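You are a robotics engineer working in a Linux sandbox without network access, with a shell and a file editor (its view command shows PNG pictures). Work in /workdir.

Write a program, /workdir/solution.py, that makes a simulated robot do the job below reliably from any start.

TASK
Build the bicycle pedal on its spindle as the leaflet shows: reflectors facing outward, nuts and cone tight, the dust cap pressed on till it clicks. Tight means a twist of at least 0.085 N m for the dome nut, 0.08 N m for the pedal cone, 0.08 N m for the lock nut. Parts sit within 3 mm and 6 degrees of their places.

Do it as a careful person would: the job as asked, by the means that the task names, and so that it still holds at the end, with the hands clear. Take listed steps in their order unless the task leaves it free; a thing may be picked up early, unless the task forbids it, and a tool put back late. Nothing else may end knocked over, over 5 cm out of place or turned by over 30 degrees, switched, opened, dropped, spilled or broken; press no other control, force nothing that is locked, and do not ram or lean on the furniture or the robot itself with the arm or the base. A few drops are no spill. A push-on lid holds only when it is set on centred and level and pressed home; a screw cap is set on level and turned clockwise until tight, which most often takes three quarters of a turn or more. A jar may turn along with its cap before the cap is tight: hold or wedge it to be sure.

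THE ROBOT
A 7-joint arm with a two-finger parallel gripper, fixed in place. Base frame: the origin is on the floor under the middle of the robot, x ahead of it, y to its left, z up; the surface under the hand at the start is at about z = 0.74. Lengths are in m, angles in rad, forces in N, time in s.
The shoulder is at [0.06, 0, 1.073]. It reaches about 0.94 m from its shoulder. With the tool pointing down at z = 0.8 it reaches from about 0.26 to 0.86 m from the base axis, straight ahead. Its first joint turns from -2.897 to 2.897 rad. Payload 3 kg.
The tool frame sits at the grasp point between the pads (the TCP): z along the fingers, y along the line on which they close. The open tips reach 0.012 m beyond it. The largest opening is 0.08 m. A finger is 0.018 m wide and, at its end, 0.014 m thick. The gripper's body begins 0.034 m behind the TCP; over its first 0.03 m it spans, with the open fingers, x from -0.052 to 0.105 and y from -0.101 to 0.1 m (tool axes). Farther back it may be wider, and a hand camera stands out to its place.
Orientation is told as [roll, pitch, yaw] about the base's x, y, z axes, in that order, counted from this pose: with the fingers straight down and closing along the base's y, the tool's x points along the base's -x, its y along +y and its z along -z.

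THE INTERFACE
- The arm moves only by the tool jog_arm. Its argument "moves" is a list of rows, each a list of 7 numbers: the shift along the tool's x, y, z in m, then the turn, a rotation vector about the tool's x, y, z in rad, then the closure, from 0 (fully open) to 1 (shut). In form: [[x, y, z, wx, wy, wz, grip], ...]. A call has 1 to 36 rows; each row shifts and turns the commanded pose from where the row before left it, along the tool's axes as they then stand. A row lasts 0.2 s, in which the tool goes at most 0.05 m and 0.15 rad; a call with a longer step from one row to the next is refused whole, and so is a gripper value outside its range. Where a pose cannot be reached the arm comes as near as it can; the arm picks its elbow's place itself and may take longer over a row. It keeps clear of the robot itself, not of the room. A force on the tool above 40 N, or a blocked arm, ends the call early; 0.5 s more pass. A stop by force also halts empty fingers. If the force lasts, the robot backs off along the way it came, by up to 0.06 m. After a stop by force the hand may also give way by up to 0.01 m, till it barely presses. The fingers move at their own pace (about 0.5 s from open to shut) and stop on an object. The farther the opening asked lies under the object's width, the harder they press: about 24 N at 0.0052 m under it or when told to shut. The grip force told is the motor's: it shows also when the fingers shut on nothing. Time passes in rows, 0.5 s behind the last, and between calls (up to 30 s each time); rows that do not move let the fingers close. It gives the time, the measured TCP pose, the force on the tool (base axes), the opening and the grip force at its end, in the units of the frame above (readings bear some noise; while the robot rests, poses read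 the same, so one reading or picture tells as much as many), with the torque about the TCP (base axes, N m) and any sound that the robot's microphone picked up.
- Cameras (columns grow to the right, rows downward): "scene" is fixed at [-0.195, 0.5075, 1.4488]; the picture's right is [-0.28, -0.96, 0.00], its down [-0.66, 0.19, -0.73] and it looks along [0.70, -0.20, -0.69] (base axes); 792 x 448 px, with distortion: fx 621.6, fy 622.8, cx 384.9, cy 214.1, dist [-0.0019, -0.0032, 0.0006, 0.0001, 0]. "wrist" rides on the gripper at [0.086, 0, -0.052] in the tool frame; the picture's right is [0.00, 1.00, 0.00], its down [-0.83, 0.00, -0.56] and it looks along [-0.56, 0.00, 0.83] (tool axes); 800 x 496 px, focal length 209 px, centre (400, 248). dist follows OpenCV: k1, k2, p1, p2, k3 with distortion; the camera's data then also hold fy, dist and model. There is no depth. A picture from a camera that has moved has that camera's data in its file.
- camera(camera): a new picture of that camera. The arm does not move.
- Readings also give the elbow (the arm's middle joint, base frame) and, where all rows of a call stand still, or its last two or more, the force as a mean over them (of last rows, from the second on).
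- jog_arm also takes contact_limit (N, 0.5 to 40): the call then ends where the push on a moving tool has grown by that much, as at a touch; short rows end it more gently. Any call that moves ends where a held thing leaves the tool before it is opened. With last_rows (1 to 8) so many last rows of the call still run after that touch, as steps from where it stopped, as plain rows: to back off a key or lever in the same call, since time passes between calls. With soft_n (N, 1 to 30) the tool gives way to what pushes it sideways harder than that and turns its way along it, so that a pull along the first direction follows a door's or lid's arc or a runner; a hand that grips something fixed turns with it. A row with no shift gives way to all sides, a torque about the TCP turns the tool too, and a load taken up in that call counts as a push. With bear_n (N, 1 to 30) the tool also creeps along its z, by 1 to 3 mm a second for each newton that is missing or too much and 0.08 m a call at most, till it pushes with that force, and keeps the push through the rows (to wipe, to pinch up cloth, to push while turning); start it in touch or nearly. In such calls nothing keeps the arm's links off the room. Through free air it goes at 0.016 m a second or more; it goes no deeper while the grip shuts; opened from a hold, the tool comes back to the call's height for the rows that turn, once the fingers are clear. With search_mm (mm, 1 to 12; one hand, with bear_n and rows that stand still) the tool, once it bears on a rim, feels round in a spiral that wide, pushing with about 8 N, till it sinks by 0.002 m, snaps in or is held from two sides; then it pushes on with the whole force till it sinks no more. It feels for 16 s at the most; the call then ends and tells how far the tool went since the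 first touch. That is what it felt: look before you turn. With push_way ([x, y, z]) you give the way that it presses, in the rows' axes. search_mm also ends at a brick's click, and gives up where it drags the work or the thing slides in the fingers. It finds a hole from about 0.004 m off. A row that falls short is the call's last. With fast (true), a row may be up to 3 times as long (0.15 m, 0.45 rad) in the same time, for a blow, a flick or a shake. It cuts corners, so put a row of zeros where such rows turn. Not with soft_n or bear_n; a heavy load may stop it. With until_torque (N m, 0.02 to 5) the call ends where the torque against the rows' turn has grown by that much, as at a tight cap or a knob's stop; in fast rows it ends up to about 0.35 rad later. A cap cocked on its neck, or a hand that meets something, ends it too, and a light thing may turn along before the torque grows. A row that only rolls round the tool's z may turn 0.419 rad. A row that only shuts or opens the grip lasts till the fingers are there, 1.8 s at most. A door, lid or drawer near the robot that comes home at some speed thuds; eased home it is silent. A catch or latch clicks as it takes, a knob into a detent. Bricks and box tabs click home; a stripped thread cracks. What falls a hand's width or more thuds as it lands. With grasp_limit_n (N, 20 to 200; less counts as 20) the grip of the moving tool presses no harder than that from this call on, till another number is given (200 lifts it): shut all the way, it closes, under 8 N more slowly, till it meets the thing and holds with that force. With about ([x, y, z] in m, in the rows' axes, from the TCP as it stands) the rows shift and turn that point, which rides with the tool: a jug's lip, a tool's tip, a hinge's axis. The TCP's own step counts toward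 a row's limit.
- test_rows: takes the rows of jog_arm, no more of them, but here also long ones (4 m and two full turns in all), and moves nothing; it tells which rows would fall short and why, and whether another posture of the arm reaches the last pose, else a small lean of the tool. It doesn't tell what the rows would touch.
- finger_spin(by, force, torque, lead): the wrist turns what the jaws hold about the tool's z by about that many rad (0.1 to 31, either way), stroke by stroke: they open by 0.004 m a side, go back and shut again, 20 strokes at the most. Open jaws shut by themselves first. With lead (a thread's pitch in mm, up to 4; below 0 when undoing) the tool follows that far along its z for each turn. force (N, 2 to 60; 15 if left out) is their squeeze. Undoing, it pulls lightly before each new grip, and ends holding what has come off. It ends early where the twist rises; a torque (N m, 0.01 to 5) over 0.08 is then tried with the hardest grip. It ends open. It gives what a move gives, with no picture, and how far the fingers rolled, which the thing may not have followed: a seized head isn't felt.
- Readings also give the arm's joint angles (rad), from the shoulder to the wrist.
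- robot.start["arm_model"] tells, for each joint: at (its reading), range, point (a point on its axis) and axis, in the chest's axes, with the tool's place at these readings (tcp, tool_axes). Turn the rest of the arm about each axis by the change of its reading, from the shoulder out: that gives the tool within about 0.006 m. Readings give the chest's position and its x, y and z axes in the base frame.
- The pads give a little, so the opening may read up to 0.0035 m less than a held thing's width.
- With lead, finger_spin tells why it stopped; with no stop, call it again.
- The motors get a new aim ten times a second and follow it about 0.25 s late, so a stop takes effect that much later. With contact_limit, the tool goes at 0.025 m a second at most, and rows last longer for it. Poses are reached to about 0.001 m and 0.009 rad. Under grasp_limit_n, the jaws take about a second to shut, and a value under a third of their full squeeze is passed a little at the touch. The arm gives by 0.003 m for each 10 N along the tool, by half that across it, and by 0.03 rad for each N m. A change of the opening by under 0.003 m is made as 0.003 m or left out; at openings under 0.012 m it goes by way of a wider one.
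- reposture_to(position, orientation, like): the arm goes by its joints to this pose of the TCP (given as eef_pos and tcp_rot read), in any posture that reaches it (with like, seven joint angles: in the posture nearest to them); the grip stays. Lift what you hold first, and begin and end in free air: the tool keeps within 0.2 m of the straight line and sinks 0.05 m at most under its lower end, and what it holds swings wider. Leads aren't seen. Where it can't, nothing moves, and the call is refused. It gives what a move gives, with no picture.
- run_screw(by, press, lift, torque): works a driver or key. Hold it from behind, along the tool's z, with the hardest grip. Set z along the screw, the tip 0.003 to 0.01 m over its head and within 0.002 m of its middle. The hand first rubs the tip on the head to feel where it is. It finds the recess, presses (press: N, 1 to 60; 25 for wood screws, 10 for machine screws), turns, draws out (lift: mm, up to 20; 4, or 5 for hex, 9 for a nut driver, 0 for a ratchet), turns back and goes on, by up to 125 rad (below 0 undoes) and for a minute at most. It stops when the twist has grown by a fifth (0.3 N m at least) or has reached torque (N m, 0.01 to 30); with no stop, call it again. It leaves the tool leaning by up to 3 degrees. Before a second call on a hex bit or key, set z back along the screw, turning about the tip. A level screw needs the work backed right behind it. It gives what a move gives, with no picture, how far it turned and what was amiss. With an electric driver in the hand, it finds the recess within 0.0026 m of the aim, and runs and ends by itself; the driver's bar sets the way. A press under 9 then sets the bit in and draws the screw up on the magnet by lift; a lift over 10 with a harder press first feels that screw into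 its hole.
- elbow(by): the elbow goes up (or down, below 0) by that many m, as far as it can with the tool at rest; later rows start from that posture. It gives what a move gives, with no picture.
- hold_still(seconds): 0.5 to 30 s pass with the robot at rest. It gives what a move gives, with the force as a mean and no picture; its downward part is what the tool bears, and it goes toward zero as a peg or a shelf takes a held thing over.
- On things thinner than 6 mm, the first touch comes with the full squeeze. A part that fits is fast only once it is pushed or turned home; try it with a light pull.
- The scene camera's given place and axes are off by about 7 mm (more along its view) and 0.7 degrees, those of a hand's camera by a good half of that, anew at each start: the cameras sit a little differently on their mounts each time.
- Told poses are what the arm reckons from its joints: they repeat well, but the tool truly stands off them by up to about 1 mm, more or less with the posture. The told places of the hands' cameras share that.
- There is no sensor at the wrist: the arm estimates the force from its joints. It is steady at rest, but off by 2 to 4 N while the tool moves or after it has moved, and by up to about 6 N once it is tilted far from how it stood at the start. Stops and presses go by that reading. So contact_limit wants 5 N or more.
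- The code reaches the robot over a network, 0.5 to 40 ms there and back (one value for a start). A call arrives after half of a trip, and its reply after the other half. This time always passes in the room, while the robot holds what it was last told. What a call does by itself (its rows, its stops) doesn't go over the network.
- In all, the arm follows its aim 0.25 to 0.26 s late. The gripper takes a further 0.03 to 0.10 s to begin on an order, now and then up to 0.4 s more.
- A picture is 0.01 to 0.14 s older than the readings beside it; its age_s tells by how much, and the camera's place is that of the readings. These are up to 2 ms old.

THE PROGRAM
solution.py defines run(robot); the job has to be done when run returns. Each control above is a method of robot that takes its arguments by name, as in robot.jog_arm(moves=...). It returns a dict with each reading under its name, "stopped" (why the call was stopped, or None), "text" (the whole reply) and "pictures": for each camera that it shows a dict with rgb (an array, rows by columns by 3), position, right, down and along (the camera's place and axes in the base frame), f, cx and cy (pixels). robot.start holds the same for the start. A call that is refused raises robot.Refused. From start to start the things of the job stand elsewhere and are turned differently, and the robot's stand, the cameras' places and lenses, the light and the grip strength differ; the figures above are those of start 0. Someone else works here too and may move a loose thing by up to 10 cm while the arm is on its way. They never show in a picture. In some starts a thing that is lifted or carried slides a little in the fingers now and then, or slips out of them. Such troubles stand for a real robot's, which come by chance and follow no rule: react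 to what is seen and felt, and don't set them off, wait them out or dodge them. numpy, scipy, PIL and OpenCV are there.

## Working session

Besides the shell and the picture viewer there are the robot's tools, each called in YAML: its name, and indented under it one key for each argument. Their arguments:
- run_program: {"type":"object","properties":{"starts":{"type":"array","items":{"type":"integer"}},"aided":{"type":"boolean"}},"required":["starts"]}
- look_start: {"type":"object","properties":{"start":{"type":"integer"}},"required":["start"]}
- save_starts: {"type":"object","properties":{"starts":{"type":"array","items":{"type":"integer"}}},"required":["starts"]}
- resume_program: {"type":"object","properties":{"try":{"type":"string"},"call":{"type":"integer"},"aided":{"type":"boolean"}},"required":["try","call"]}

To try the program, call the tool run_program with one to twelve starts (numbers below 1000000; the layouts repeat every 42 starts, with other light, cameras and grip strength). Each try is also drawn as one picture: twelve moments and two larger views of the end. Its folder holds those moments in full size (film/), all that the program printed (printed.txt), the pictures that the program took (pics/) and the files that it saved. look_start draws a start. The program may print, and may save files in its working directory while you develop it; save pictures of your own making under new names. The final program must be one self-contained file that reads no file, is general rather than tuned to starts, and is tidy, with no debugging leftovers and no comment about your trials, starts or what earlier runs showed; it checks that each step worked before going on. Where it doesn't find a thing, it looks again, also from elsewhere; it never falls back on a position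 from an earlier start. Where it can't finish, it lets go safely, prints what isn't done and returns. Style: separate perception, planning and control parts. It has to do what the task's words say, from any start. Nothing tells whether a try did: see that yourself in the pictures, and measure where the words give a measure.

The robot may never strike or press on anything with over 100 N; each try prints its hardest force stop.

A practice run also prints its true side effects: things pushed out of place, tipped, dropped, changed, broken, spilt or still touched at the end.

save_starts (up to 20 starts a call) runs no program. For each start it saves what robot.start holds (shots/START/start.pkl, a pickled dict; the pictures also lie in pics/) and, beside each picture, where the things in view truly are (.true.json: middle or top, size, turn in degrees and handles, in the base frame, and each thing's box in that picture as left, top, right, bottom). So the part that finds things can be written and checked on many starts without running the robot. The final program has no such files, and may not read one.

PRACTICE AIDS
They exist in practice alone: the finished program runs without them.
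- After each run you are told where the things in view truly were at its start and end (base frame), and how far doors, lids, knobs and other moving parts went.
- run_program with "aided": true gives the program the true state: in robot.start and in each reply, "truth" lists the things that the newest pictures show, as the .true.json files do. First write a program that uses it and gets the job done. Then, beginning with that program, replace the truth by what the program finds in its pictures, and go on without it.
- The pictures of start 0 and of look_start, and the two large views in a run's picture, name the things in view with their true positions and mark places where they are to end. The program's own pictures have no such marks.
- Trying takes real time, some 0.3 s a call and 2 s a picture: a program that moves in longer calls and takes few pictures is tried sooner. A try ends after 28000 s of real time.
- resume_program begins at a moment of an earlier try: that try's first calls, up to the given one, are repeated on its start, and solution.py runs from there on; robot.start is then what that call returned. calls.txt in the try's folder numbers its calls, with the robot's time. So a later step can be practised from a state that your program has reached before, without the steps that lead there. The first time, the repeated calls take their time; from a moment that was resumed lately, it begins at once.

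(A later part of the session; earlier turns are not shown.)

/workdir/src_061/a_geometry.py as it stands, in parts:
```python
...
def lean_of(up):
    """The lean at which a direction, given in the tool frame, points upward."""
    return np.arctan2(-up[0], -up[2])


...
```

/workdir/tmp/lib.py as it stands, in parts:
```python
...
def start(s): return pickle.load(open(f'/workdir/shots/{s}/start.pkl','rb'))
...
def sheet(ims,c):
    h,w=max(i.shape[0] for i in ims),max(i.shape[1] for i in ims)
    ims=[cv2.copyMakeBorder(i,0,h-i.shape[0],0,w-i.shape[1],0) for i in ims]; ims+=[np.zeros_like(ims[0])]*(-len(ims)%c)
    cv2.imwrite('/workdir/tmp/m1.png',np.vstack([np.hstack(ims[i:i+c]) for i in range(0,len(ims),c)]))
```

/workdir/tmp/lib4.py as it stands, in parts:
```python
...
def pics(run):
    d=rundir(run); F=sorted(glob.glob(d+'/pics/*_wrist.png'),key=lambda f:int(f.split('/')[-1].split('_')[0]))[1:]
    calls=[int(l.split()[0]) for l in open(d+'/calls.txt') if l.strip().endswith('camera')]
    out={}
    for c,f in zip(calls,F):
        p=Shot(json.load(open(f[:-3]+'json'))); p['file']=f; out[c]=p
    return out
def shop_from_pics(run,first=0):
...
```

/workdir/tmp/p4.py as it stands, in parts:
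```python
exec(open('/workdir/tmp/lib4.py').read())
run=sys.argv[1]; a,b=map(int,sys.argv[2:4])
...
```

```bash
cd /workdir && awk '$2>690' runs/062_start1121/calls.txt | awk '{printf "%s:%s:%s  ", $1,$2,substr($4,1,4)}'; echo; cat > tmp/p5.py <<'E'
exec(open('/workdir/tmp/lib4.py').read())
run=sys.argv[1]; a,b=map(int,sys.argv[2:4])
shop,V,P=shop_from_pics(run,int(sys.argv[4]) if len(sys.argv)>4 else 0)
ims=[]
for k in P:
    if a<=k<=b:
        v=V(k); T=v.tool; print(k,T[:3,3].round(),'%.0f'%np.degrees(lean_of(T[2,:3])),end='; ')
        im=cv2.rotate(cv2.imread(P[k]['file']),cv2.ROTATE_180)[90:400,250:550]; im=(255*(im/255)**.7).astype(np.uint8); cv2.putText(im,str(k),(4,16),0,.6,(0,0,255),2); ims.append(im)
sheet(ims,6)
E
python3 tmp/p5.py 062_start1121 290 420 2>&1 | tail -5
```

```text
363:691.8:jog_  364:697.8:fing  365:700.1:jog_  366:706.5:fing  367:708.9:jog_  368:714.9:fing  369:717.2:jog_  370:731.6:fing  371:732.5:jog_  372:744.2:fing  373:745.7:jog_  374:757.1:fing  375:758.4:jog_  376:760.1:jog_  377:761.1:elbo  378:761.2:came  379:766.1:jog_  380:766.1:came  381:770.9:jog_  382:771.9:jog_  383:776.4:jog_  384:780.9:jog_  385:781.8:jog_  386:784.2:jog_  387:784.9:jog_  388:787.0:jog_  389:788.0:jog_  390:788.0:came  391:792.1:jog_  392:792.1:came  393:796.7:jog_  394:797.4:jog_  395:802.6:jog_  396:807.1:jog_  397:808.2:jog_  398:811.8:jog_  399:813.1:jog_  400:815.1:jog_  401:815.1:came  402:819.2:jog_  403:819.2:came  404:823.9:jog_  405:824.8:jog_  406:829.0:jog_  407:831.1:jog_  408:832.1:jog_  409:833.7:jog_  410:834.6:jog_  411:835.3:jog_  412:836.6:jog_  413:838.7:jog_  414:839.8:jog_  415:841.4:jog_  416:842.3:jog_  417:843.0:jog_  418:844.3:jog_  419:846.3:jog_  420:847.3:jog_  421:848.9:jog_  422:849.8:jog_  423:850.5:jog_  424:851.8:jog_  425:854.0:jog_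  426:855.0:jog_  427:856.5:jog_  428:857.4:jog_  429:858.1:jog_  430:859.5:jog_  431:861.6:jog_  432:862.7:jog_  433:864.2:jog_  434:865.1:jog_  435:865.8:jog_  436:867.2:jog_  437:869.3:jog_  438:870.2:jog_  439:871.8:jog_  440:872.7:jog_  441:873.4:jog_  442:874.7:jog_  443:876.7:jog_  444:877.8:jog_  445:879.3:jog_  446:880.2:jog_  447:881.0:jog_  448:882.3:jog_  449:884.4:jog_  450:885.5:jog_  451:887.0:jog_  452:887.9:jog_  453:888.7:jog_  454:890.0:jog_  455:892.1:jog_  456:893.1:jog_  457:894.6:jog_  458:895.5:jog_  459:896.2:jog_  460:897.5:jog_  461:899.6:jog_  462:900.7:jog_  463:902.2:jog_  464:905.2:jog_  
292 [274. 577. 912.] -0; 294 [297. 575. 912.] 0; 298 [361. 625. 850.] -0; 300 [358. 625. 779.] -0; 306 [274. 567. 912.] -0; 308 [288. 582. 912.] 0; 311 [356. 623. 870.] 0; 314 [361. 625. 870.] 0; 318 [356. 628. 870.] 0; 322 [391. 578. 850.] 0; 324 [393. 581. 778.] 0; 327 [393. 582. 753.] 0; 330 [272. 593. 884.] 0; 378 [274. 575. 912.] 0; 380 [297. 575. 912.] -0; 390 [286. 584. 911.] -0; 392 [299. 571. 912.] -0; 401 [287. 583. 912.] 0; 403 [299. 570. 912.] -0; 
```

View /workdir/tmp/m1.png

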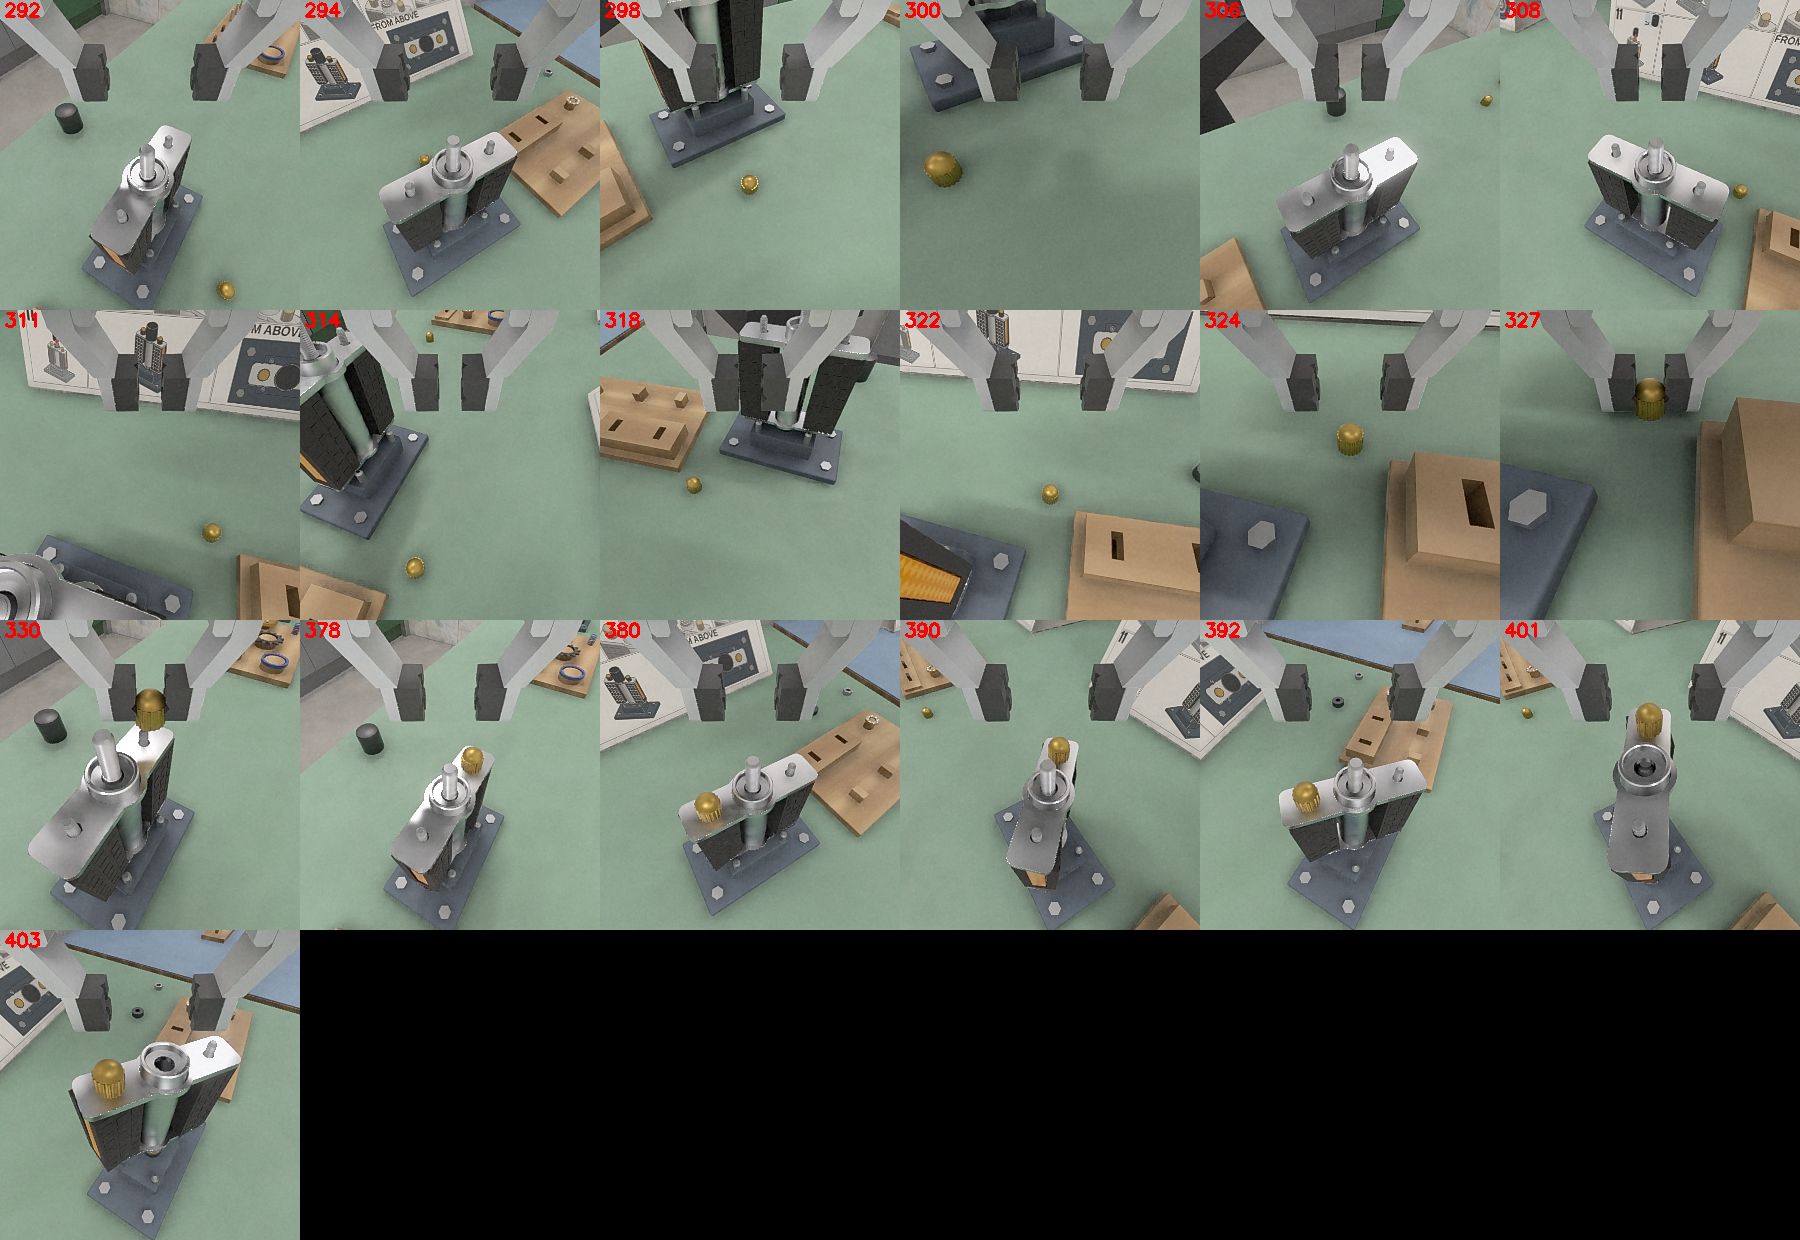

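```bash
cd /workdir && cat src/e_arm.py
```

```text
# ======================================================================================
# Control
# ======================================================================================

class Unfinished(Exception):
    """The job cannot be finished."""


class Setback(Exception):
    """A step went wrong in a way that another attempt may mend."""


class NoGrasp(Setback):
    """The hand cannot get at a part in the way that is needed."""


class Dropped(Setback):
    def __str__(self):
        return "the part has left the fingers"


class Arm:
    """Moves the hand to poses in the base frame, keeping track of the pose last commanded."""

    def __init__(self, robot):
        self.robot, self.reading = robot, robot.start
        self.mount, self.clarity = CAMERA_MOUNT, 1.0
        self.closure = float(np.clip(1 - self.gap / OPEN, 0, 1)) if self.reading["grasp_force"] < 5 else 1.0
        self.offset = np.zeros(3)
        self.aim = self.measured

    @property
    def gap(self):
        return 1000 * self.reading["finger_gap"]

    @property
    def force(self):
        return np.array(self.reading["wrist_force"])

    @property
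    def measured(self):
        """The tool's pose by the last reading, shifted into the frame in which the hand camera is told."""
        axes = Rotation.from_euler("xyz", self.reading["tcp_rot"]).as_matrix() @ POINTING_DOWN[:3, :3]
        return make_pose(axes, 1000 * np.array(self.reading["eef_pos"]) + self.offset)

    def call(self, control, **arguments):
        try:
            return getattr(self.robot, control)(**arguments)
        except self.robot.Refused as refusal:
            raise Setback(f"the robot refused a call: {refusal}") from refusal

    def look(self):
        view = View(self.call("camera", camera="wrist")["pictures"]["wrist"], self.mount, self.gap, self.clarity)
        change = 0.8 * (view.tool - self.measured)[:3, 3]
        self.offset = self.offset + change
        self.aim = shift(*change) @ self.aim
        return view

    def rows_to(self, goals, stride, sweep):
        """Rows that lead straight from goal to goal, and the commanded pose after each."""
        rows, poses = [], [self.aim]
        for goal in goals:
            start = poses[-1]
            count = path_length(start, goal, stride, sweep)
            for share in np.arange(1, count + 1) / count:
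                step = inv(poses[-1]) @ between(start, goal, share)
                slide, swing = step[:3, 3].round(1), rotvec(step).round(3)
                rows.append([*map(float, slide / 1000), *map(float, swing), self.closure])
                poses.append(poses[-1] @ shift(*slide) @ turn(*swing))
        return rows, poses

    def can_reach(self, *goals):
        rows = self.rows_to(goals, 200, 0.6)[0]
        with suppress(Setback):
            return "every row is in reach" in self.call("test_rows", moves=rows[:36])["text"]
        return False

    def raise_elbow(self):
        """The elbow drifts aside as the arm works, while the plans count on its being up."""
        way = wrist_of(self.aim) - SHOULDER
        aside = (1000 * np.array(self.reading["elbow"]) - SHOULDER) @ [-way[1], way[0], 0] / norm(way[:2])
        if abs(aside) > 60:
            self.reading = self.call("elbow", by=0.2)
            note('  elbow %.0f -> %.0f' % (aside, (1000 * np.array(self.reading["elbow"]) - SHOULDER) @ [-way[1], way[0], 0] / norm(way[:2])), (self.measured - self.aim)[:3, 3].round(1))  #D

    def come_to_front(self):
        """Changes to the usual posture; by way of the top of the robot's mast if the arm is hooked behind that."""
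        for hops in (OVER_THE_MAST[-1:], OVER_THE_MAST):
            with suppress(Setback):
                for bearing, radius, height, pitch in hops:
                    place = carry(upright(*SHOULDER[:2], height, bearing), [radius, 0, 0])
                    self.reading = self.call("reposture_to", position=list(map(float, place / 1000)),
                                             orientation=[0.0, pitch, bearing],
                                             like=[0.75 * bearing, -0.4, 0.25 * bearing, 1.6, 0.0, 1.2, 0.0])
                break
        self.aim = self.measured

    def move(self, *goals, stride=40.0, sweep=0.14, sync=True, **limits):
        """Returns whether the hand came to the last goal without a stop."""
        rows, poses = self.rows_to(goals, stride, sweep)
        for first in range(0, len(rows), 36):
            self.reading = self.call("jog_arm", moves=rows[first:first + 36], **limits)
            stop = self.reading["stopped"]
            if stop:
                self.aim = self.stop_pose(poses[first:first + 37]) if "row's line" in stop else self.measured
                if "left the tool" in stop:
                    raise Dropped
                return False
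        self.aim = poses[-1]
        slack = (self.measured - self.aim)[:3, 3]
        self.aim = shift(*(0.3 * slack * (sync and norm(slack) < 1.5))) @ self.aim
        return True

    def stop_pose(self, poses):
        """After a touch, the commanded pose is that point of the rows' path which lies nearest to the tool."""
        measured, options = self.measured, []
        for start, end in zip(poses, poses[1:]):
            way, rest = (np.r_[step[:3, 3], 100 * rotvec(step)] for step in (inv(start) @ end, inv(start) @ measured))
            share = np.clip(way @ rest / max(way @ way, 1e-9), 0, 1)
            options.append((norm(rest - share * way), between(start, end, share)))
        miss, pose = min(options, key=lambda option: option[0])
        return pose if miss < 3 else measured

    def go(self, *goals, **options):
        """Moves through free air, and makes sure of having arrived."""
        for _ in range(3):
            if not self.move(*goals, goals[-1], **options):
                raise Setback(f"the arm was stopped: {self.reading['stopped']}")
            miss = inv(self.aim) @ self.measured
            if norm(miss[:3, 3]) < 1.6 and norm(rotvec(miss)) < 0.013:
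                return
            self.aim, goals = self.measured, goals[-1:]
            self.raise_elbow()
        if norm(miss[:3, 3]) > 4:
            raise Setback("the arm does not reach its goal")

    def reach_down(self, goal):
        """Lowers the open hand round a part, gently."""
        for _ in range(2):
            if self.move(goal, goal, goal, stride=4, contact_limit=9):
                break
        if norm((self.measured - goal)[:3, 3]) > 2.5:
            raise Setback("the hand does not come down to the part")

    def press(self, goal, most):
        """Pushes straight down at a pose, ever harder up to that many N, and eases off. Returns whether it clicked."""
        unloaded, aside = self.force, np.zeros(2)
        for depth in np.arange(0, 33, 1.5):
            tool = shift(*aside, -depth) @ goal
            free = self.move(tool, tool, stride=1.5, sync=False)
            note('  pressed', self.reading.get('heard'), self.force, (self.measured - goal)[:3, 3].round(1))  #D
            clicked = "snap" in self.reading.get("heard", "")
            if clicked or not free or self.force[2] > most or (self.measured - goal)[2, 3] < -3:
                break
            if self.force[2] > 10:      # the arm gives unevenly, which would make the push slant
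                aside += 0.12 * (self.force - unloaded)[:2]
        self.move(shift(z=(self.measured - goal)[2, 3]) @ goal, stride=3, sync=False)
        return clicked

    def jaws(self, gap):
        self.closure = float(np.clip(1 - gap / OPEN, 0, 1))
        self.reading = self.call("jog_arm", moves=[[0.0] * 6 + [self.closure]])

    def roll(self, angle):
        self.move(self.aim @ turn(z=angle), self.aim @ turn(z=angle))

    def strokes(self, count, angle, start):
        """Turns a nut clockwise stroke by stroke, beginning and ending with open jaws at the pose start."""
        def rows(roll, closure):
            return [[0.0] * 6 + [closure]] + [[0.0] * 5 + [roll / 3, closure]] * 3 + [[0.0] * 6 + [closure]]

        for first in range(0, count, 3):
            stroke = rows(angle, 1.0) + rows(-angle, self.closure)
            self.reading = self.call("jog_arm", moves=stroke * min(3, count - first))
            if "thud" in self.reading.get("heard", ""):
                raise Setback("something has fallen")
            if self.reading["stopped"]:
                self.aim = self.measured
                self.jaws(OPEN * (1 - self.closure))
            self.go(start)

    def spin(self, start, **how):
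        """A stroke of the robot's own nut turning, which ends with open jaws. Returns whether the twist was reached."""
        self.go(start)
        self.reading = self.call("finger_spin", **how)
        self.aim, self.closure = self.measured, float(np.clip(1 - self.gap / OPEN, 0, 1))
        note('  spin', how['torque'], self.reading['text'][self.reading['text'].find('fingers rolled'):][:64].replace('\n', ' '))  #D
        return "twist at the wrist rose" in self.reading["text"]
```

```bash
cd /workdir && grep -n "def route" -A42 src/d_planning.py; grep -n "def hand_\|FINGER\|def clearances" src/*.py | head -30; cat > tmp/p6.py <<'E'
exec(open('/workdir/tmp/lib4.py').read())
run=sys.argv[1]; ks=list(map(int,sys.argv[2].split(',')))
P=pics(run); ims=[]
for k in ks:
    im=cv2.rotate(cv2.imread(P[k]['file']),cv2.ROTATE_180)[170:400,310:490]; im=(255*(im/255)**.6).astype(np.uint8); im=cv2.resize(im,None,fx=3,fy=3,interpolation=cv2.INTER_CUBIC); cv2.putText(im,str(k),(4,16),0,.6,(0,0,255),2); ims.append(im)
sheet(ims,3)
E
python3 tmp/p6.py 062_start1121 378,380,390,392,401,403
```

```text
129:def route(start, goal, gap, obstacles, load=()):
130-    """Waypoints across and down to the goal. A load is kept low, so that it cannot fall far, till it has to climb."""
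131-    def waypoint(share, height):
132-        tool = between(start, goal, share)
133-        return drawn_in(shift(z=height - tool[2, 3]) @ tool, min(4, reach_left(start), reach_left(goal)))
134-
135-    def clear_height(share, least):
136-        options = []
137-        for height in np.arange(least, max(least + 1, CEILING), 15):
138-            tool = waypoint(share, height)
139-            over_table = [lowest(shape, tool @ hold) - TABLE_Z - MARGIN for shape, hold in load]
140-            options.append((height, min(*clearances(tool, gap, obstacles, load), *over_table, MARGIN)))
141-            if options[-1][1] == MARGIN:
142-                break
143-        return best_of(options)[0]
144-
145-    heights = [max(start[2, 3], TABLE_Z + 66) if load else max(start[2, 3], goal[2, 3], TABLE_Z + 110)]
146-    shares = np.linspace(0, 1, 1 + path_length(start, shift(z=(start - goal)[2, 3]) @ goal, 20, 0.2))
147-    for share in shares:
148-        heights.append(clear_height(share, heights[-1]))
149-    heights = [*heights[2:], max(heights[-1], goal[2, 3])]     # each climb is made one waypoint early
150-    tools = [waypoint(share, height) for share, height in zip(shares, heights)]
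151-    corners = [tool for before, tool, after in zip(tools, tools[1:], tools[2:])
152-               if norm((before + after - 2 * tool)[:3, 3]) > 1 or reach_left(tool) < 6]
153-    return [tools[0], *corners, tools[-1], goal]
154-
155-
156-def way_out(tool, gap, obstacles, load):
157-    """Waypoints that draw a load out from under whatever overhangs it; none if it can be lifted straight up."""
158-    def is_covered(tool):
159-        points = carry(tool @ hold, shape.skeleton)
160-        return any(other.hides(carry(inv(at), points), carry(inv(at), tool[:3, 3] + [0, 0, 1e5]), 3).any()
161-                   for other, at in obstacles if lowest(other, at) > top - 3)
162-
163-    def cost(way):
164-        tools = [between(*way, share) for share in (0, 0.5, 1)] + [shift(z=25) @ way[1]]
165-        return sum(crowding(clearances(tool, gap, obstacles, load)) for tool in tools) + norm(way[1] - tool) / 20
166-
167-    (shape, hold), = load
168-    top = highest(shape, tool @ hold)
169-    ways = ([shift(z=rise) @ tool, shift(*step, rise) @ tool]
170-            for rise, size in product((4, 8, 13), (15, 30, 50)) for step in polygon(size, 12) if is_covered(tool))
171-    return min((way for way in ways if reachable(way[1]) and not is_covered(way[1])), key=cost, default=[])
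src/a_geometry.py:331:def hand_shape(gap, tip=TIP):
src/d_planning.py:76:def clearances(tool, gap, obstacles, load=()):
src/g_job.py:217:    def hand_at(self, step, place):
```

View /workdir/tmp/m1.png

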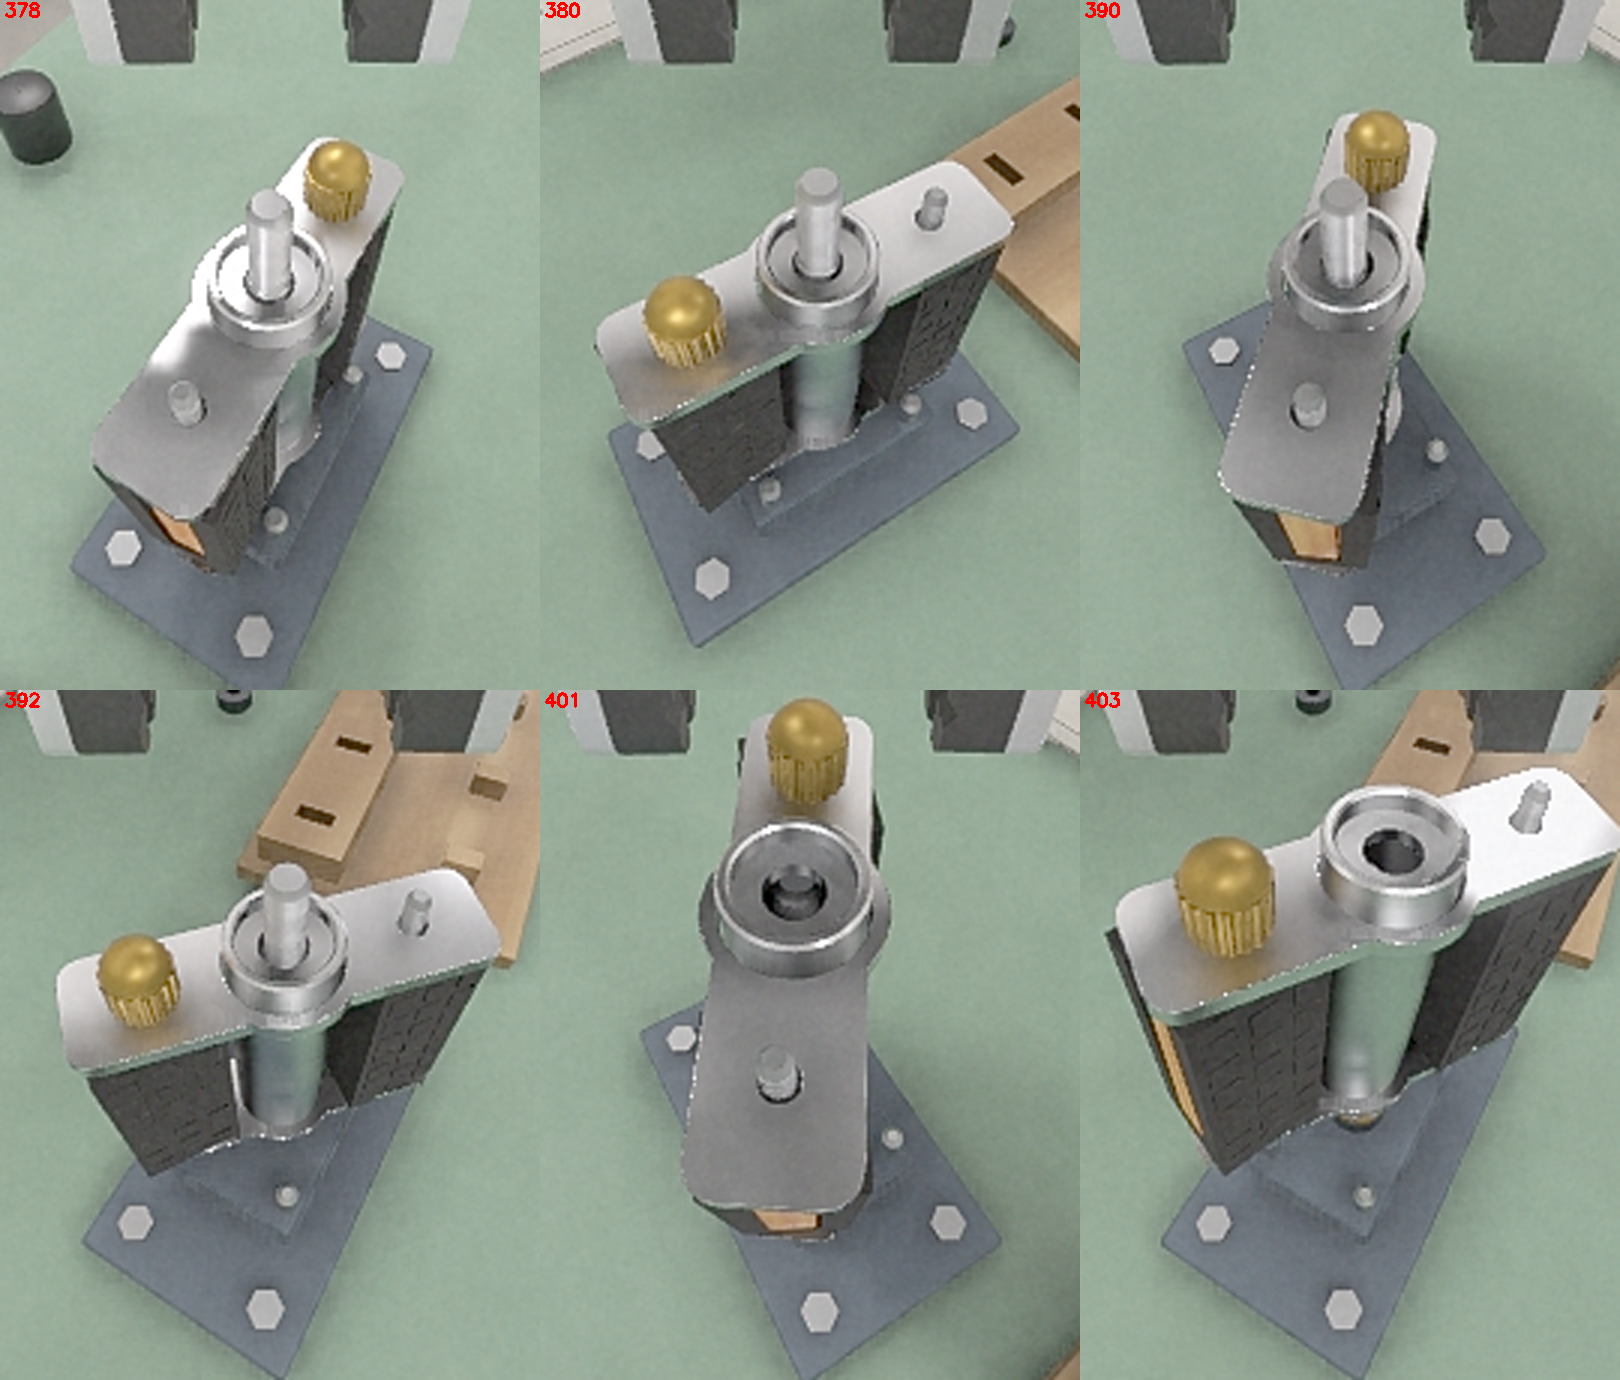

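```bash
cd /workdir && cat > solution.py <<'E'
import numpy as np
def run(robot):
    def show(tag, r):
        print(tag, np.round(r["eef_pos"],4), np.round(r["tcp_rot"],3), r["wrist_force"], r["moment"], r["finger_gap"], r["stopped"] if "stopped" in r else "", r.get("heard"))
    show("start", robot.start)
    print(robot.start["text"][:600])
    robot.camera(camera="wrist"); robot.camera(camera="scene")
    c = 1 - 36/80
    show("open", robot.jog_arm(moves=[[0.0]*6+[c]]))
    robot.camera(camera="wrist")
    for i in range(8):
        show("up", robot.jog_arm(moves=[[0,0,-0.005,0,0,0,c]]*1))
        robot.camera(camera="wrist")
E
sed -n 380,392p runs/062_start1121/calls.txt
```

```text
380 766.1 s camera
381 770.9 s jog_arm
382 771.9 s jog_arm
383 776.4 s jog_arm
384 780.9 s jog_arm
385 781.8 s jog_arm
386 784.2 s jog_arm
387 784.9 s jog_arm
388 787.0 s jog_arm
389 788.0 s jog_arm
390 788.0 s camera
391 792.1 s jog_arm
392 792.1 s camera
```

resume_program:
  try: "062_start1121"
  call: 386
  aided: true

```text
start 1121: the program ran to its end; ended at 791 s after 20 calls; force stops 1, the hardest at 40 N; side effects: pedal tread1 is still touched; pedal plate is still touched; picture: runs/063_start1121/film.png
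truly, at the start (base frame, m): pedal ball race middle [0.466, 0.392, 0.762], turned -39.0 degrees; pedal ball race middle [0.5, 0.445, 0.762], turned -39.0 degrees; pedal frame middle [0.094, 0.639, 0.782], turned -46.0 degrees; rubber tread middle [0.222, 0.555, 0.774], turned 145.0 degrees; pedal reflector middle [0.407, 0.521, 0.779], turned 141.0 degrees; rubber tread middle [0.322, 0.765, 0.774], turned 161.0 degrees; pedal reflector middle [0.446, 0.489, 0.779], turned -39.0 degrees; end plate middle [0.393, 0.448, 0.764], turned -39.0 degrees; dome nut middle [0.358, 0.624, 0.747], turned -146.0 degrees; dome nut middle [0.221, 0.619, 0.747], turned -42.0 degrees; pedal cone middle [0.524, 0.53, 0.745], turned -21.0 degrees; lock nut middle [0.594, 0.472, 0.744], turned 134.0 degrees; dust cap middle [0.117, 0.505, 0.757], turned 43.0 degrees
truly, at the end (base frame, m): pedal ball race middle [0.289, 0.571, 0.78], turned -80.0 degrees; pedal ball race middle [0.5, 0.445, 0.762], turned -39.0 degrees; pedal frame middle [0.29, 0.573, 0.86], turned -48.0 degrees; rubber tread middle [0.31, 0.552, 0.856], turned -41.0 degrees; rubber tread middle [0.27, 0.595, 0.855], turned 141.0 degrees; pedal reflector middle [0.318, 0.547, 0.859], turned -41.0 degrees; end plate middle [0.291, 0.575, 0.891], turned -48.0 degrees; dome nut middle [0.273, 0.596, 0.901], turned -55.0 degrees; dome nut middle [0.045, 0.727, 0.747], turned 139.0 degrees; pedal cone middle [0.524, 0.53, 0.745], turned -21.0 degrees; lock nut middle [0.594, 0.472, 0.744], turned 134.0 degrees; dust cap middle [0.117, 0.505, 0.757], turned 43.0 degrees; pedal parts board middle [0.436, 0.453, 0.753], turned -39.0 degrees; pedal leaflet middle [0.509, 0.816, 0.873], turned -37.0 degrees; hub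 ball race middle [0.004, 0.824, 0.762], turned -45.0 degrees; sprocket middle [-0.03, 0.904, 0.762], turned -35.0 degrees
start [0.2564 0.6029 0.8443] [5.000e-03 2.000e-03 2.386e+00] [-5.3, -9.3, 2.5] [0.32, 0.14, 2.02] 0.0242 None None
time: 784.2
eef_pos: [0.2564, 0.6029, 0.8443]
tcp_rot: [0.005, 0.002, 2.386]
wrist_force: [-5.3, -9.3, 2.5]
moment: [0.32, 0.14, 2.02]
finger_gap: 0.0242
grasp_force: 45.1
joint angles: [0.869, 0.616, 0.41, 1.873, -0.353, 0.731, -0.906]
elbow: [0.1921, 0.2082, 1.287]
joints allow a turn about the tool's z of: [3.665, -3.142]
chest position: [-0.0002, -0.0002, 1.0731]
chest axes: [[1.0, 0.0, 0.0002], [0.0, 1.0, 0.0003], [-0.0002, -0.0003, 1.0]]
open [0.2551 0.6014 0.8448] [-0.003  0.004  2.379] [-1.7, -5.9, 3.8] [0.1, -0.04, 0.08] 0.0281 stopped in row 1: the force on the tool passed its limit at 40 N (the readings are from after the stop); the commanded pose is now the measured one None
up [0.2528 0.5992 0.8444] [7.000e-03 2.000e-03 2.379e+00] [-5.8, -8.4, -5.3] [0.5, 0.28, -0.04] 0.0347 None None
up [0.2535 0.5995 0.8496] [ 0.011 -0.003  2.37 ] [-3.8, -7.6, -4.9] [0.39, 0.48, -0.44] 0.0351 None None
up [0.2533 0.5997 0.8554] [ 0.01  -0.004  2.368] [-4.6, -5.7, -4.1] [0.19, 0.26, -0.39] 0.0351 None None
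up [0.2536 0.5999 0.8604] [ 0.01  -0.004  2.368] [-4.5, -5.6, -3.1] [0.35, 0.42, -0.5] 0.0351 None None
up [0.2535 0.5999 0.8647] [ 0.012 -0.004  2.368] [-3.6, -7.0, -3.8] [0.15, 0.31, -0.49] 0.0351 None None
up [0.2536 0.6    0.8705] [ 0.012 -0.004  2.368] [-3.7, -6.7, -4.9] [0.35, 0.42, -0.32] 0.0351 None None
up [0.2546 0.6022 0.8774] [ 1.400e-02 -2.000e-03  2.375e+00] [-1.9, -2.1, -4.4] [0.11, 0.58, -0.11] 0.0355 None None
up [0.2552 0.6021 0.8831] [ 1.200e-02 -2.000e-03  2.376e+00] [0.0, -2.0, -3.5] [0.06, 0.58, -0.23] 0.0359 None None
```

```bash
cd /workdir && cp tmp/final_062.py solution.py && ls runs/063_start1121/pics | tail -30; python3 - <<'E'
import cv2,glob,numpy as np
F=sorted(glob.glob('/workdir/runs/063_start1121/pics/*_wrist.png'),key=lambda f:int(f.split('/')[-1].split('_')[0]))[-10:]
ims=[]
for f in F[:4]+F[5:6]+F[-1:]:
    im=cv2.rotate(cv2.imread(f),cv2.ROTATE_180)[90:290,300:500]; im=(255*(im/255)**.6).astype(np.uint8); im=cv2.resize(im,None,fx=3,fy=3,interpolation=cv2.INTER_CUBIC); cv2.putText(im,f.split('/')[-1],(4,16),0,.6,(0,0,255),2); ims.append(im)
cv2.imwrite('/workdir/tmp/m1.png',np.vstack([np.hstack(ims[:3]),np.hstack(ims[3:6])]))
E
```

```text
435_wrist.json
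435_wrist.png
436_scene.json
436_scene.png
438_wrist.json
438_wrist.png
440_wrist.json
440_wrist.png
442_wrist.json
442_wrist.png
444_wrist.json
444_wrist.png
446_wrist.json
446_wrist.png
448_wrist.json
448_wrist.png
450_wrist.json
450_wrist.png
452_wrist.json
452_wrist.png
454_wrist.json
454_wrist.png
```

View /workdir/tmp/m1.png

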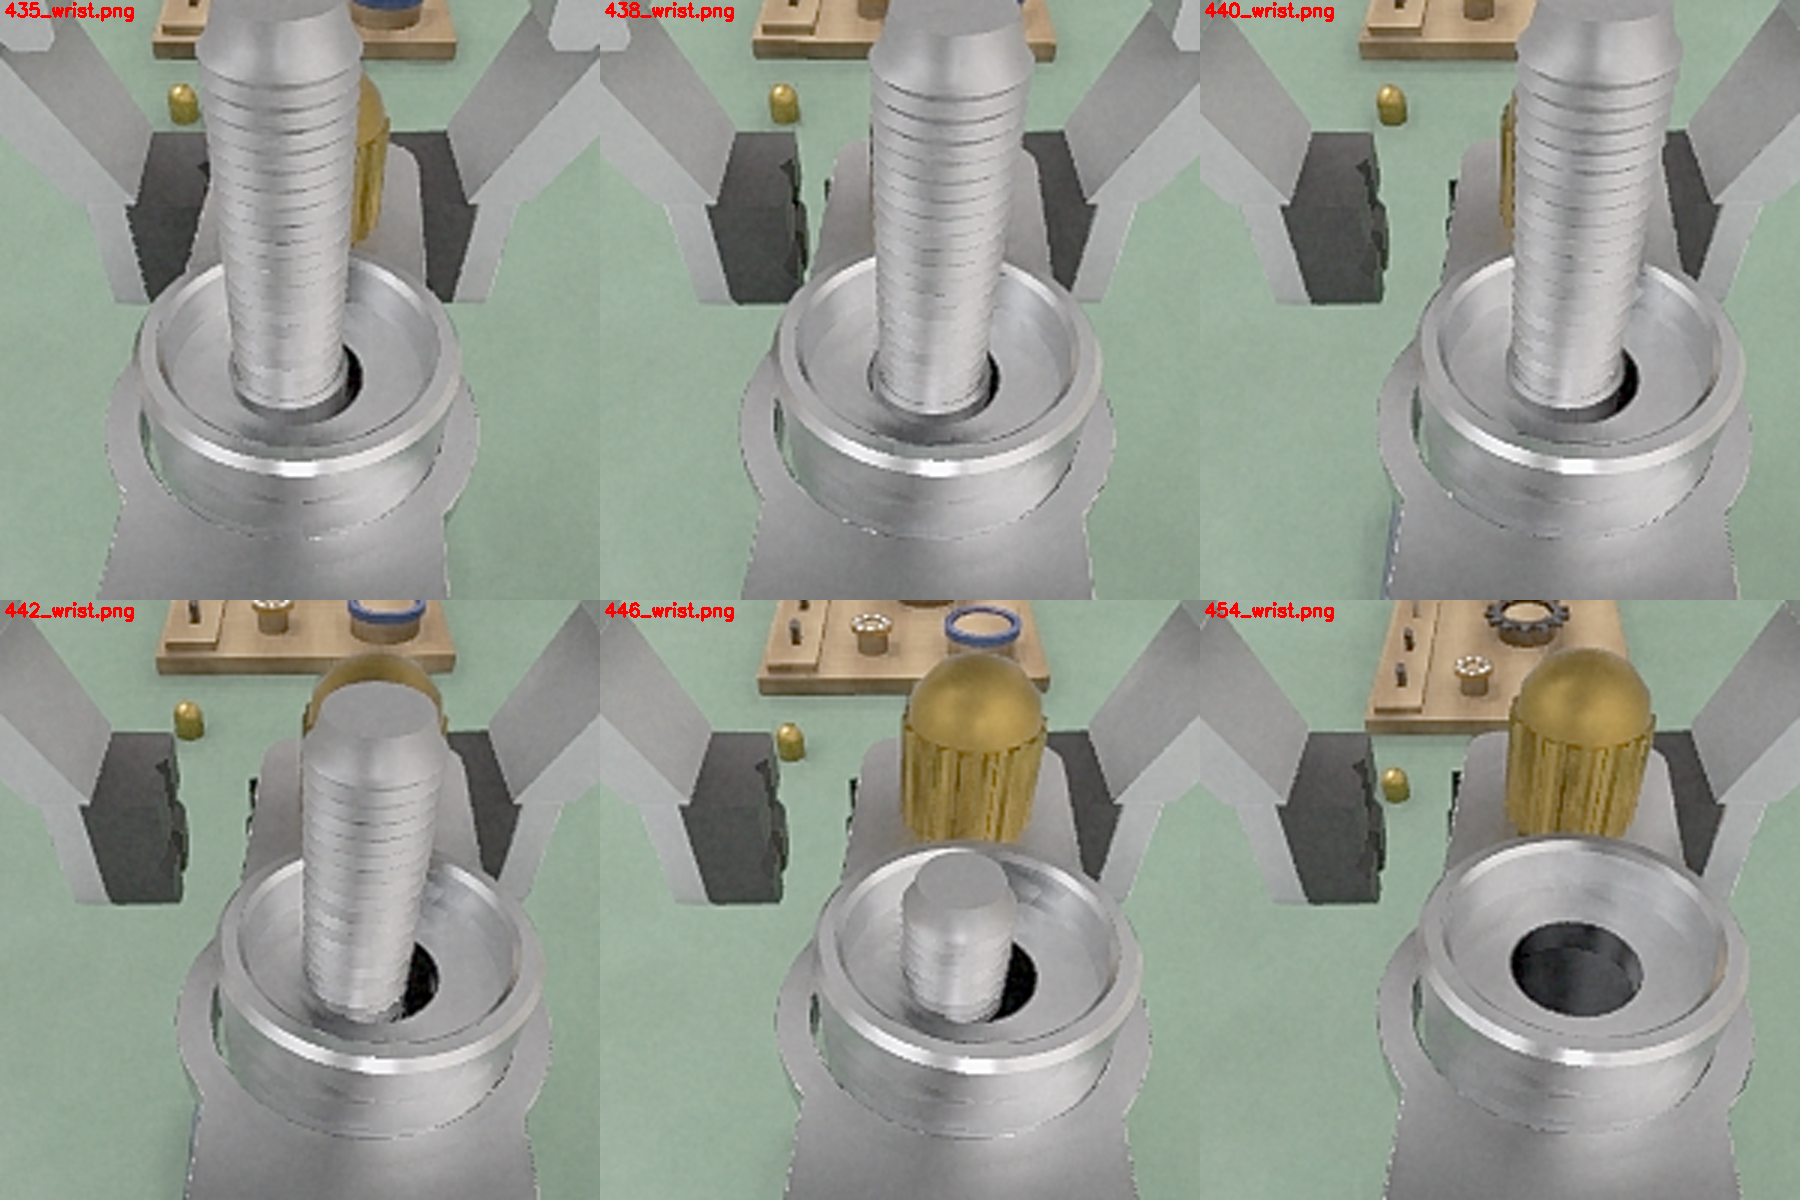

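```bash
cd /workdir && sed -n 325,355p src/a_geometry.py; grep -h "SQUARE" runs/05[0-9]_*/log.txt runs/061_*/log.txt | wc -l; for d in runs/061_* runs/054_* runs/051_*; do echo -n "$d: "; grep -h "SQUARE\|STEP" $d/log.txt | awk '/STEP/{s=$NF} /SQUARE/{printf "%s:%s/%s ", s, $(NF-2), $NF}'; echo; done
```

```text
def swivel_between(start, goal):
    """The turn about the vertical from one tool pose to another, the way round that the wrist can go."""
    return twist_of(goal) - twist_of(start) + wrap(bearing_of(goal[:3, 3]) - bearing_of(start[:3, 3]))


@lru_cache
def hand_shape(gap, tip=TIP):
    shape = Shape().solid(rectangle(-24, 24, -101, 101), -100, -34).solid(rectangle(-52, -28, -21, 21), -92, -53)
    shape.solid(rectangle(-32, -24, -50, 50), -100, -42)
    for side in SIDES:
        for inner, outer, z0, z1 in ((0, 13.5, -6, tip), (7, 20, -16, -6), (10, 26, -34, -16)):
            y0, y1 = sorted((side * (gap / 2 + inner), side * (gap / 2 + outer)))
            shape.solid(rectangle(-9, 9, y0, y1), z0, z1)
    return shape


def pinch(shape, hold):
    """How wide a part is between the pads, how far aside its middle is, and how insecurely it would sit there."""
    points, way = carry(inv(hold), PAD), hold[1, :3]
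    left, right = shape.first_hit(points, way), -shape.first_hit(points, -way)
    if np.isfinite(left).sum() < 4:
        return 0.0, 0.0, np.inf
    width, patches = right.max() - left.min(), (PAD[left < left.min() + 0.3], PAD[right > right.max() - 0.3])
    skew = norm(patches[0].mean(0) - patches[1].mean(0)) / max(width, 1)
    slips = skew > 0.4 or any(patch[:, 2].min() > TIP - 1 for patch in patches)
    return width, left.min() + width / 2, np.inf if slips else 6 * skew + 3 / min(map(len, patches))


CAMERA_HOUSING = Shape().solid(rectangle(78, 112, -16, 16), -78, -40).solid(rectangle(30, 90, -6, 6), -115, -62)
WRIST_HANDLE = Shape().solid(np.array([[-44, 0], [-22, -100], [22, -100], [44, 0]]), -160, -104)
HAND_BODY = np.concatenate([*hand_shape(0).corners[:3], CAMERA_HOUSING.corners[0]])
113
runs/061_start1104: cap:3.3/1.7 cap:3.6/5.3 
runs/061_start1105: nut:28.7/0.0 cap:4.5/1.7 
runs/061_start1106: cap:5.0/1.7 
runs/061_start1107: 
runs/061_start1108: cap:7.4/1.7 cap:6.3/6.0 cap:4.2/8.4 
runs/061_start1109: cap:6.7/1.7 cap:4.8/6.5 cap:2.7/9.2 
runs/061_start1110: cap:3.7/1.7 cap:2.5/3.7 
runs/061_start1111: nut:18.5/0.0 nut:13.8/11.5 nut:12.0/11.5 cap:8.1/1.7 cap:6.1/7.9 cap:6.0/11.5 cap:8.0/3.4 cap:6.5/0.0 cap:5.6/3.7 cap:5.2/8.9 cap:4.2/11.5 
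runs/061_start1112: cap:2.6/1.7 
runs/061_start1113: cap:3.0/1.7 
runs/061_start1114: cap:3.8/1.7 cap:4.1/5.8 
runs/061_start1115: race:11.2/0.0 cap:7.9/1.7 cap:7.2/9.0 cap:6.3/11.5 cap:4.3/11.5 cap:4.3/7.8 cap:4.0/10.9 cap:12.3/0.0 cap:3.0/2.9 
runs/054_start1092: cap:6.0/1.7 cap:4.3/0.0 cap:2.7/2.7 
runs/054_start1093: cap:3.9/1.7 
runs/054_start1094: cap:4.1/1.7 
runs/054_start1095: cap:2.5/1.7 
runs/054_start1096: cap:3.8/1.7 cap:3.5/5.3 
runs/054_start1097: 
runs/054_start1098: cap:3.3/1.7 
runs/054_start1099: race:10.4/0.0 cap:7.8/1.7 cap:6.2/0.2 cap:4.1/4.3 
runs/054_start1100: 
runs/054_start1101: 
runs/054_start1102: cap:2.8/1.7 cap:2.9/4.6 cap:2.9/7.5 cap:4.1/3.4 
runs/054_start1103: 
runs/051_start1068: nut:9.8/0.0 nut:11.7/0.0 nut:12.2/0.0 cap:6.7/1.7 cap:2.4/0.0 
runs/051_start1069: cap:3.3/1.7 cap:2.5/4.3 
runs/051_start1070: 
runs/051_start1071: cap:4.6/1.7 cap:4.3/4.0 cap:3.1/3.2 cap:5.2/0.0 
runs/051_start1072: cap:3.5/1.7 cap:3.6/4.1 
runs/051_start1073: cap:3.0/1.7 cap:2.8/4.5 
runs/051_start1074: nut:13.1/0.0 nut:10.0/10.0 cap:6.8/1.7 cap:5.7/6.7 cap:5.3/1.6 cap:5.6/0.0 cap:4.8/4.8 cap:3.0/3.3 cap:4.9/0.0 cap:2.4/2.4 
runs/051_start1075: cap:3.3/1.7 cap:2.6/4.4 
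runs/051_start1076: reflector:40.4/0.0 cap:6.3/1.7 cap:4.3/1.9 
runs/051_start1077: cap:5.9/1.7 cap:5.7/7.4 cap:5.7/11.5 
runs/051_start1078: cap:3.6/1.7 cap:3.6/5.3 cap:3.1/8.4 cap:2.8/11.2 cap:2.5/11.5 cap:5.9/5.5 cap:6.6/0.0 
runs/051_start1079: cap:4.1/1.7 
```

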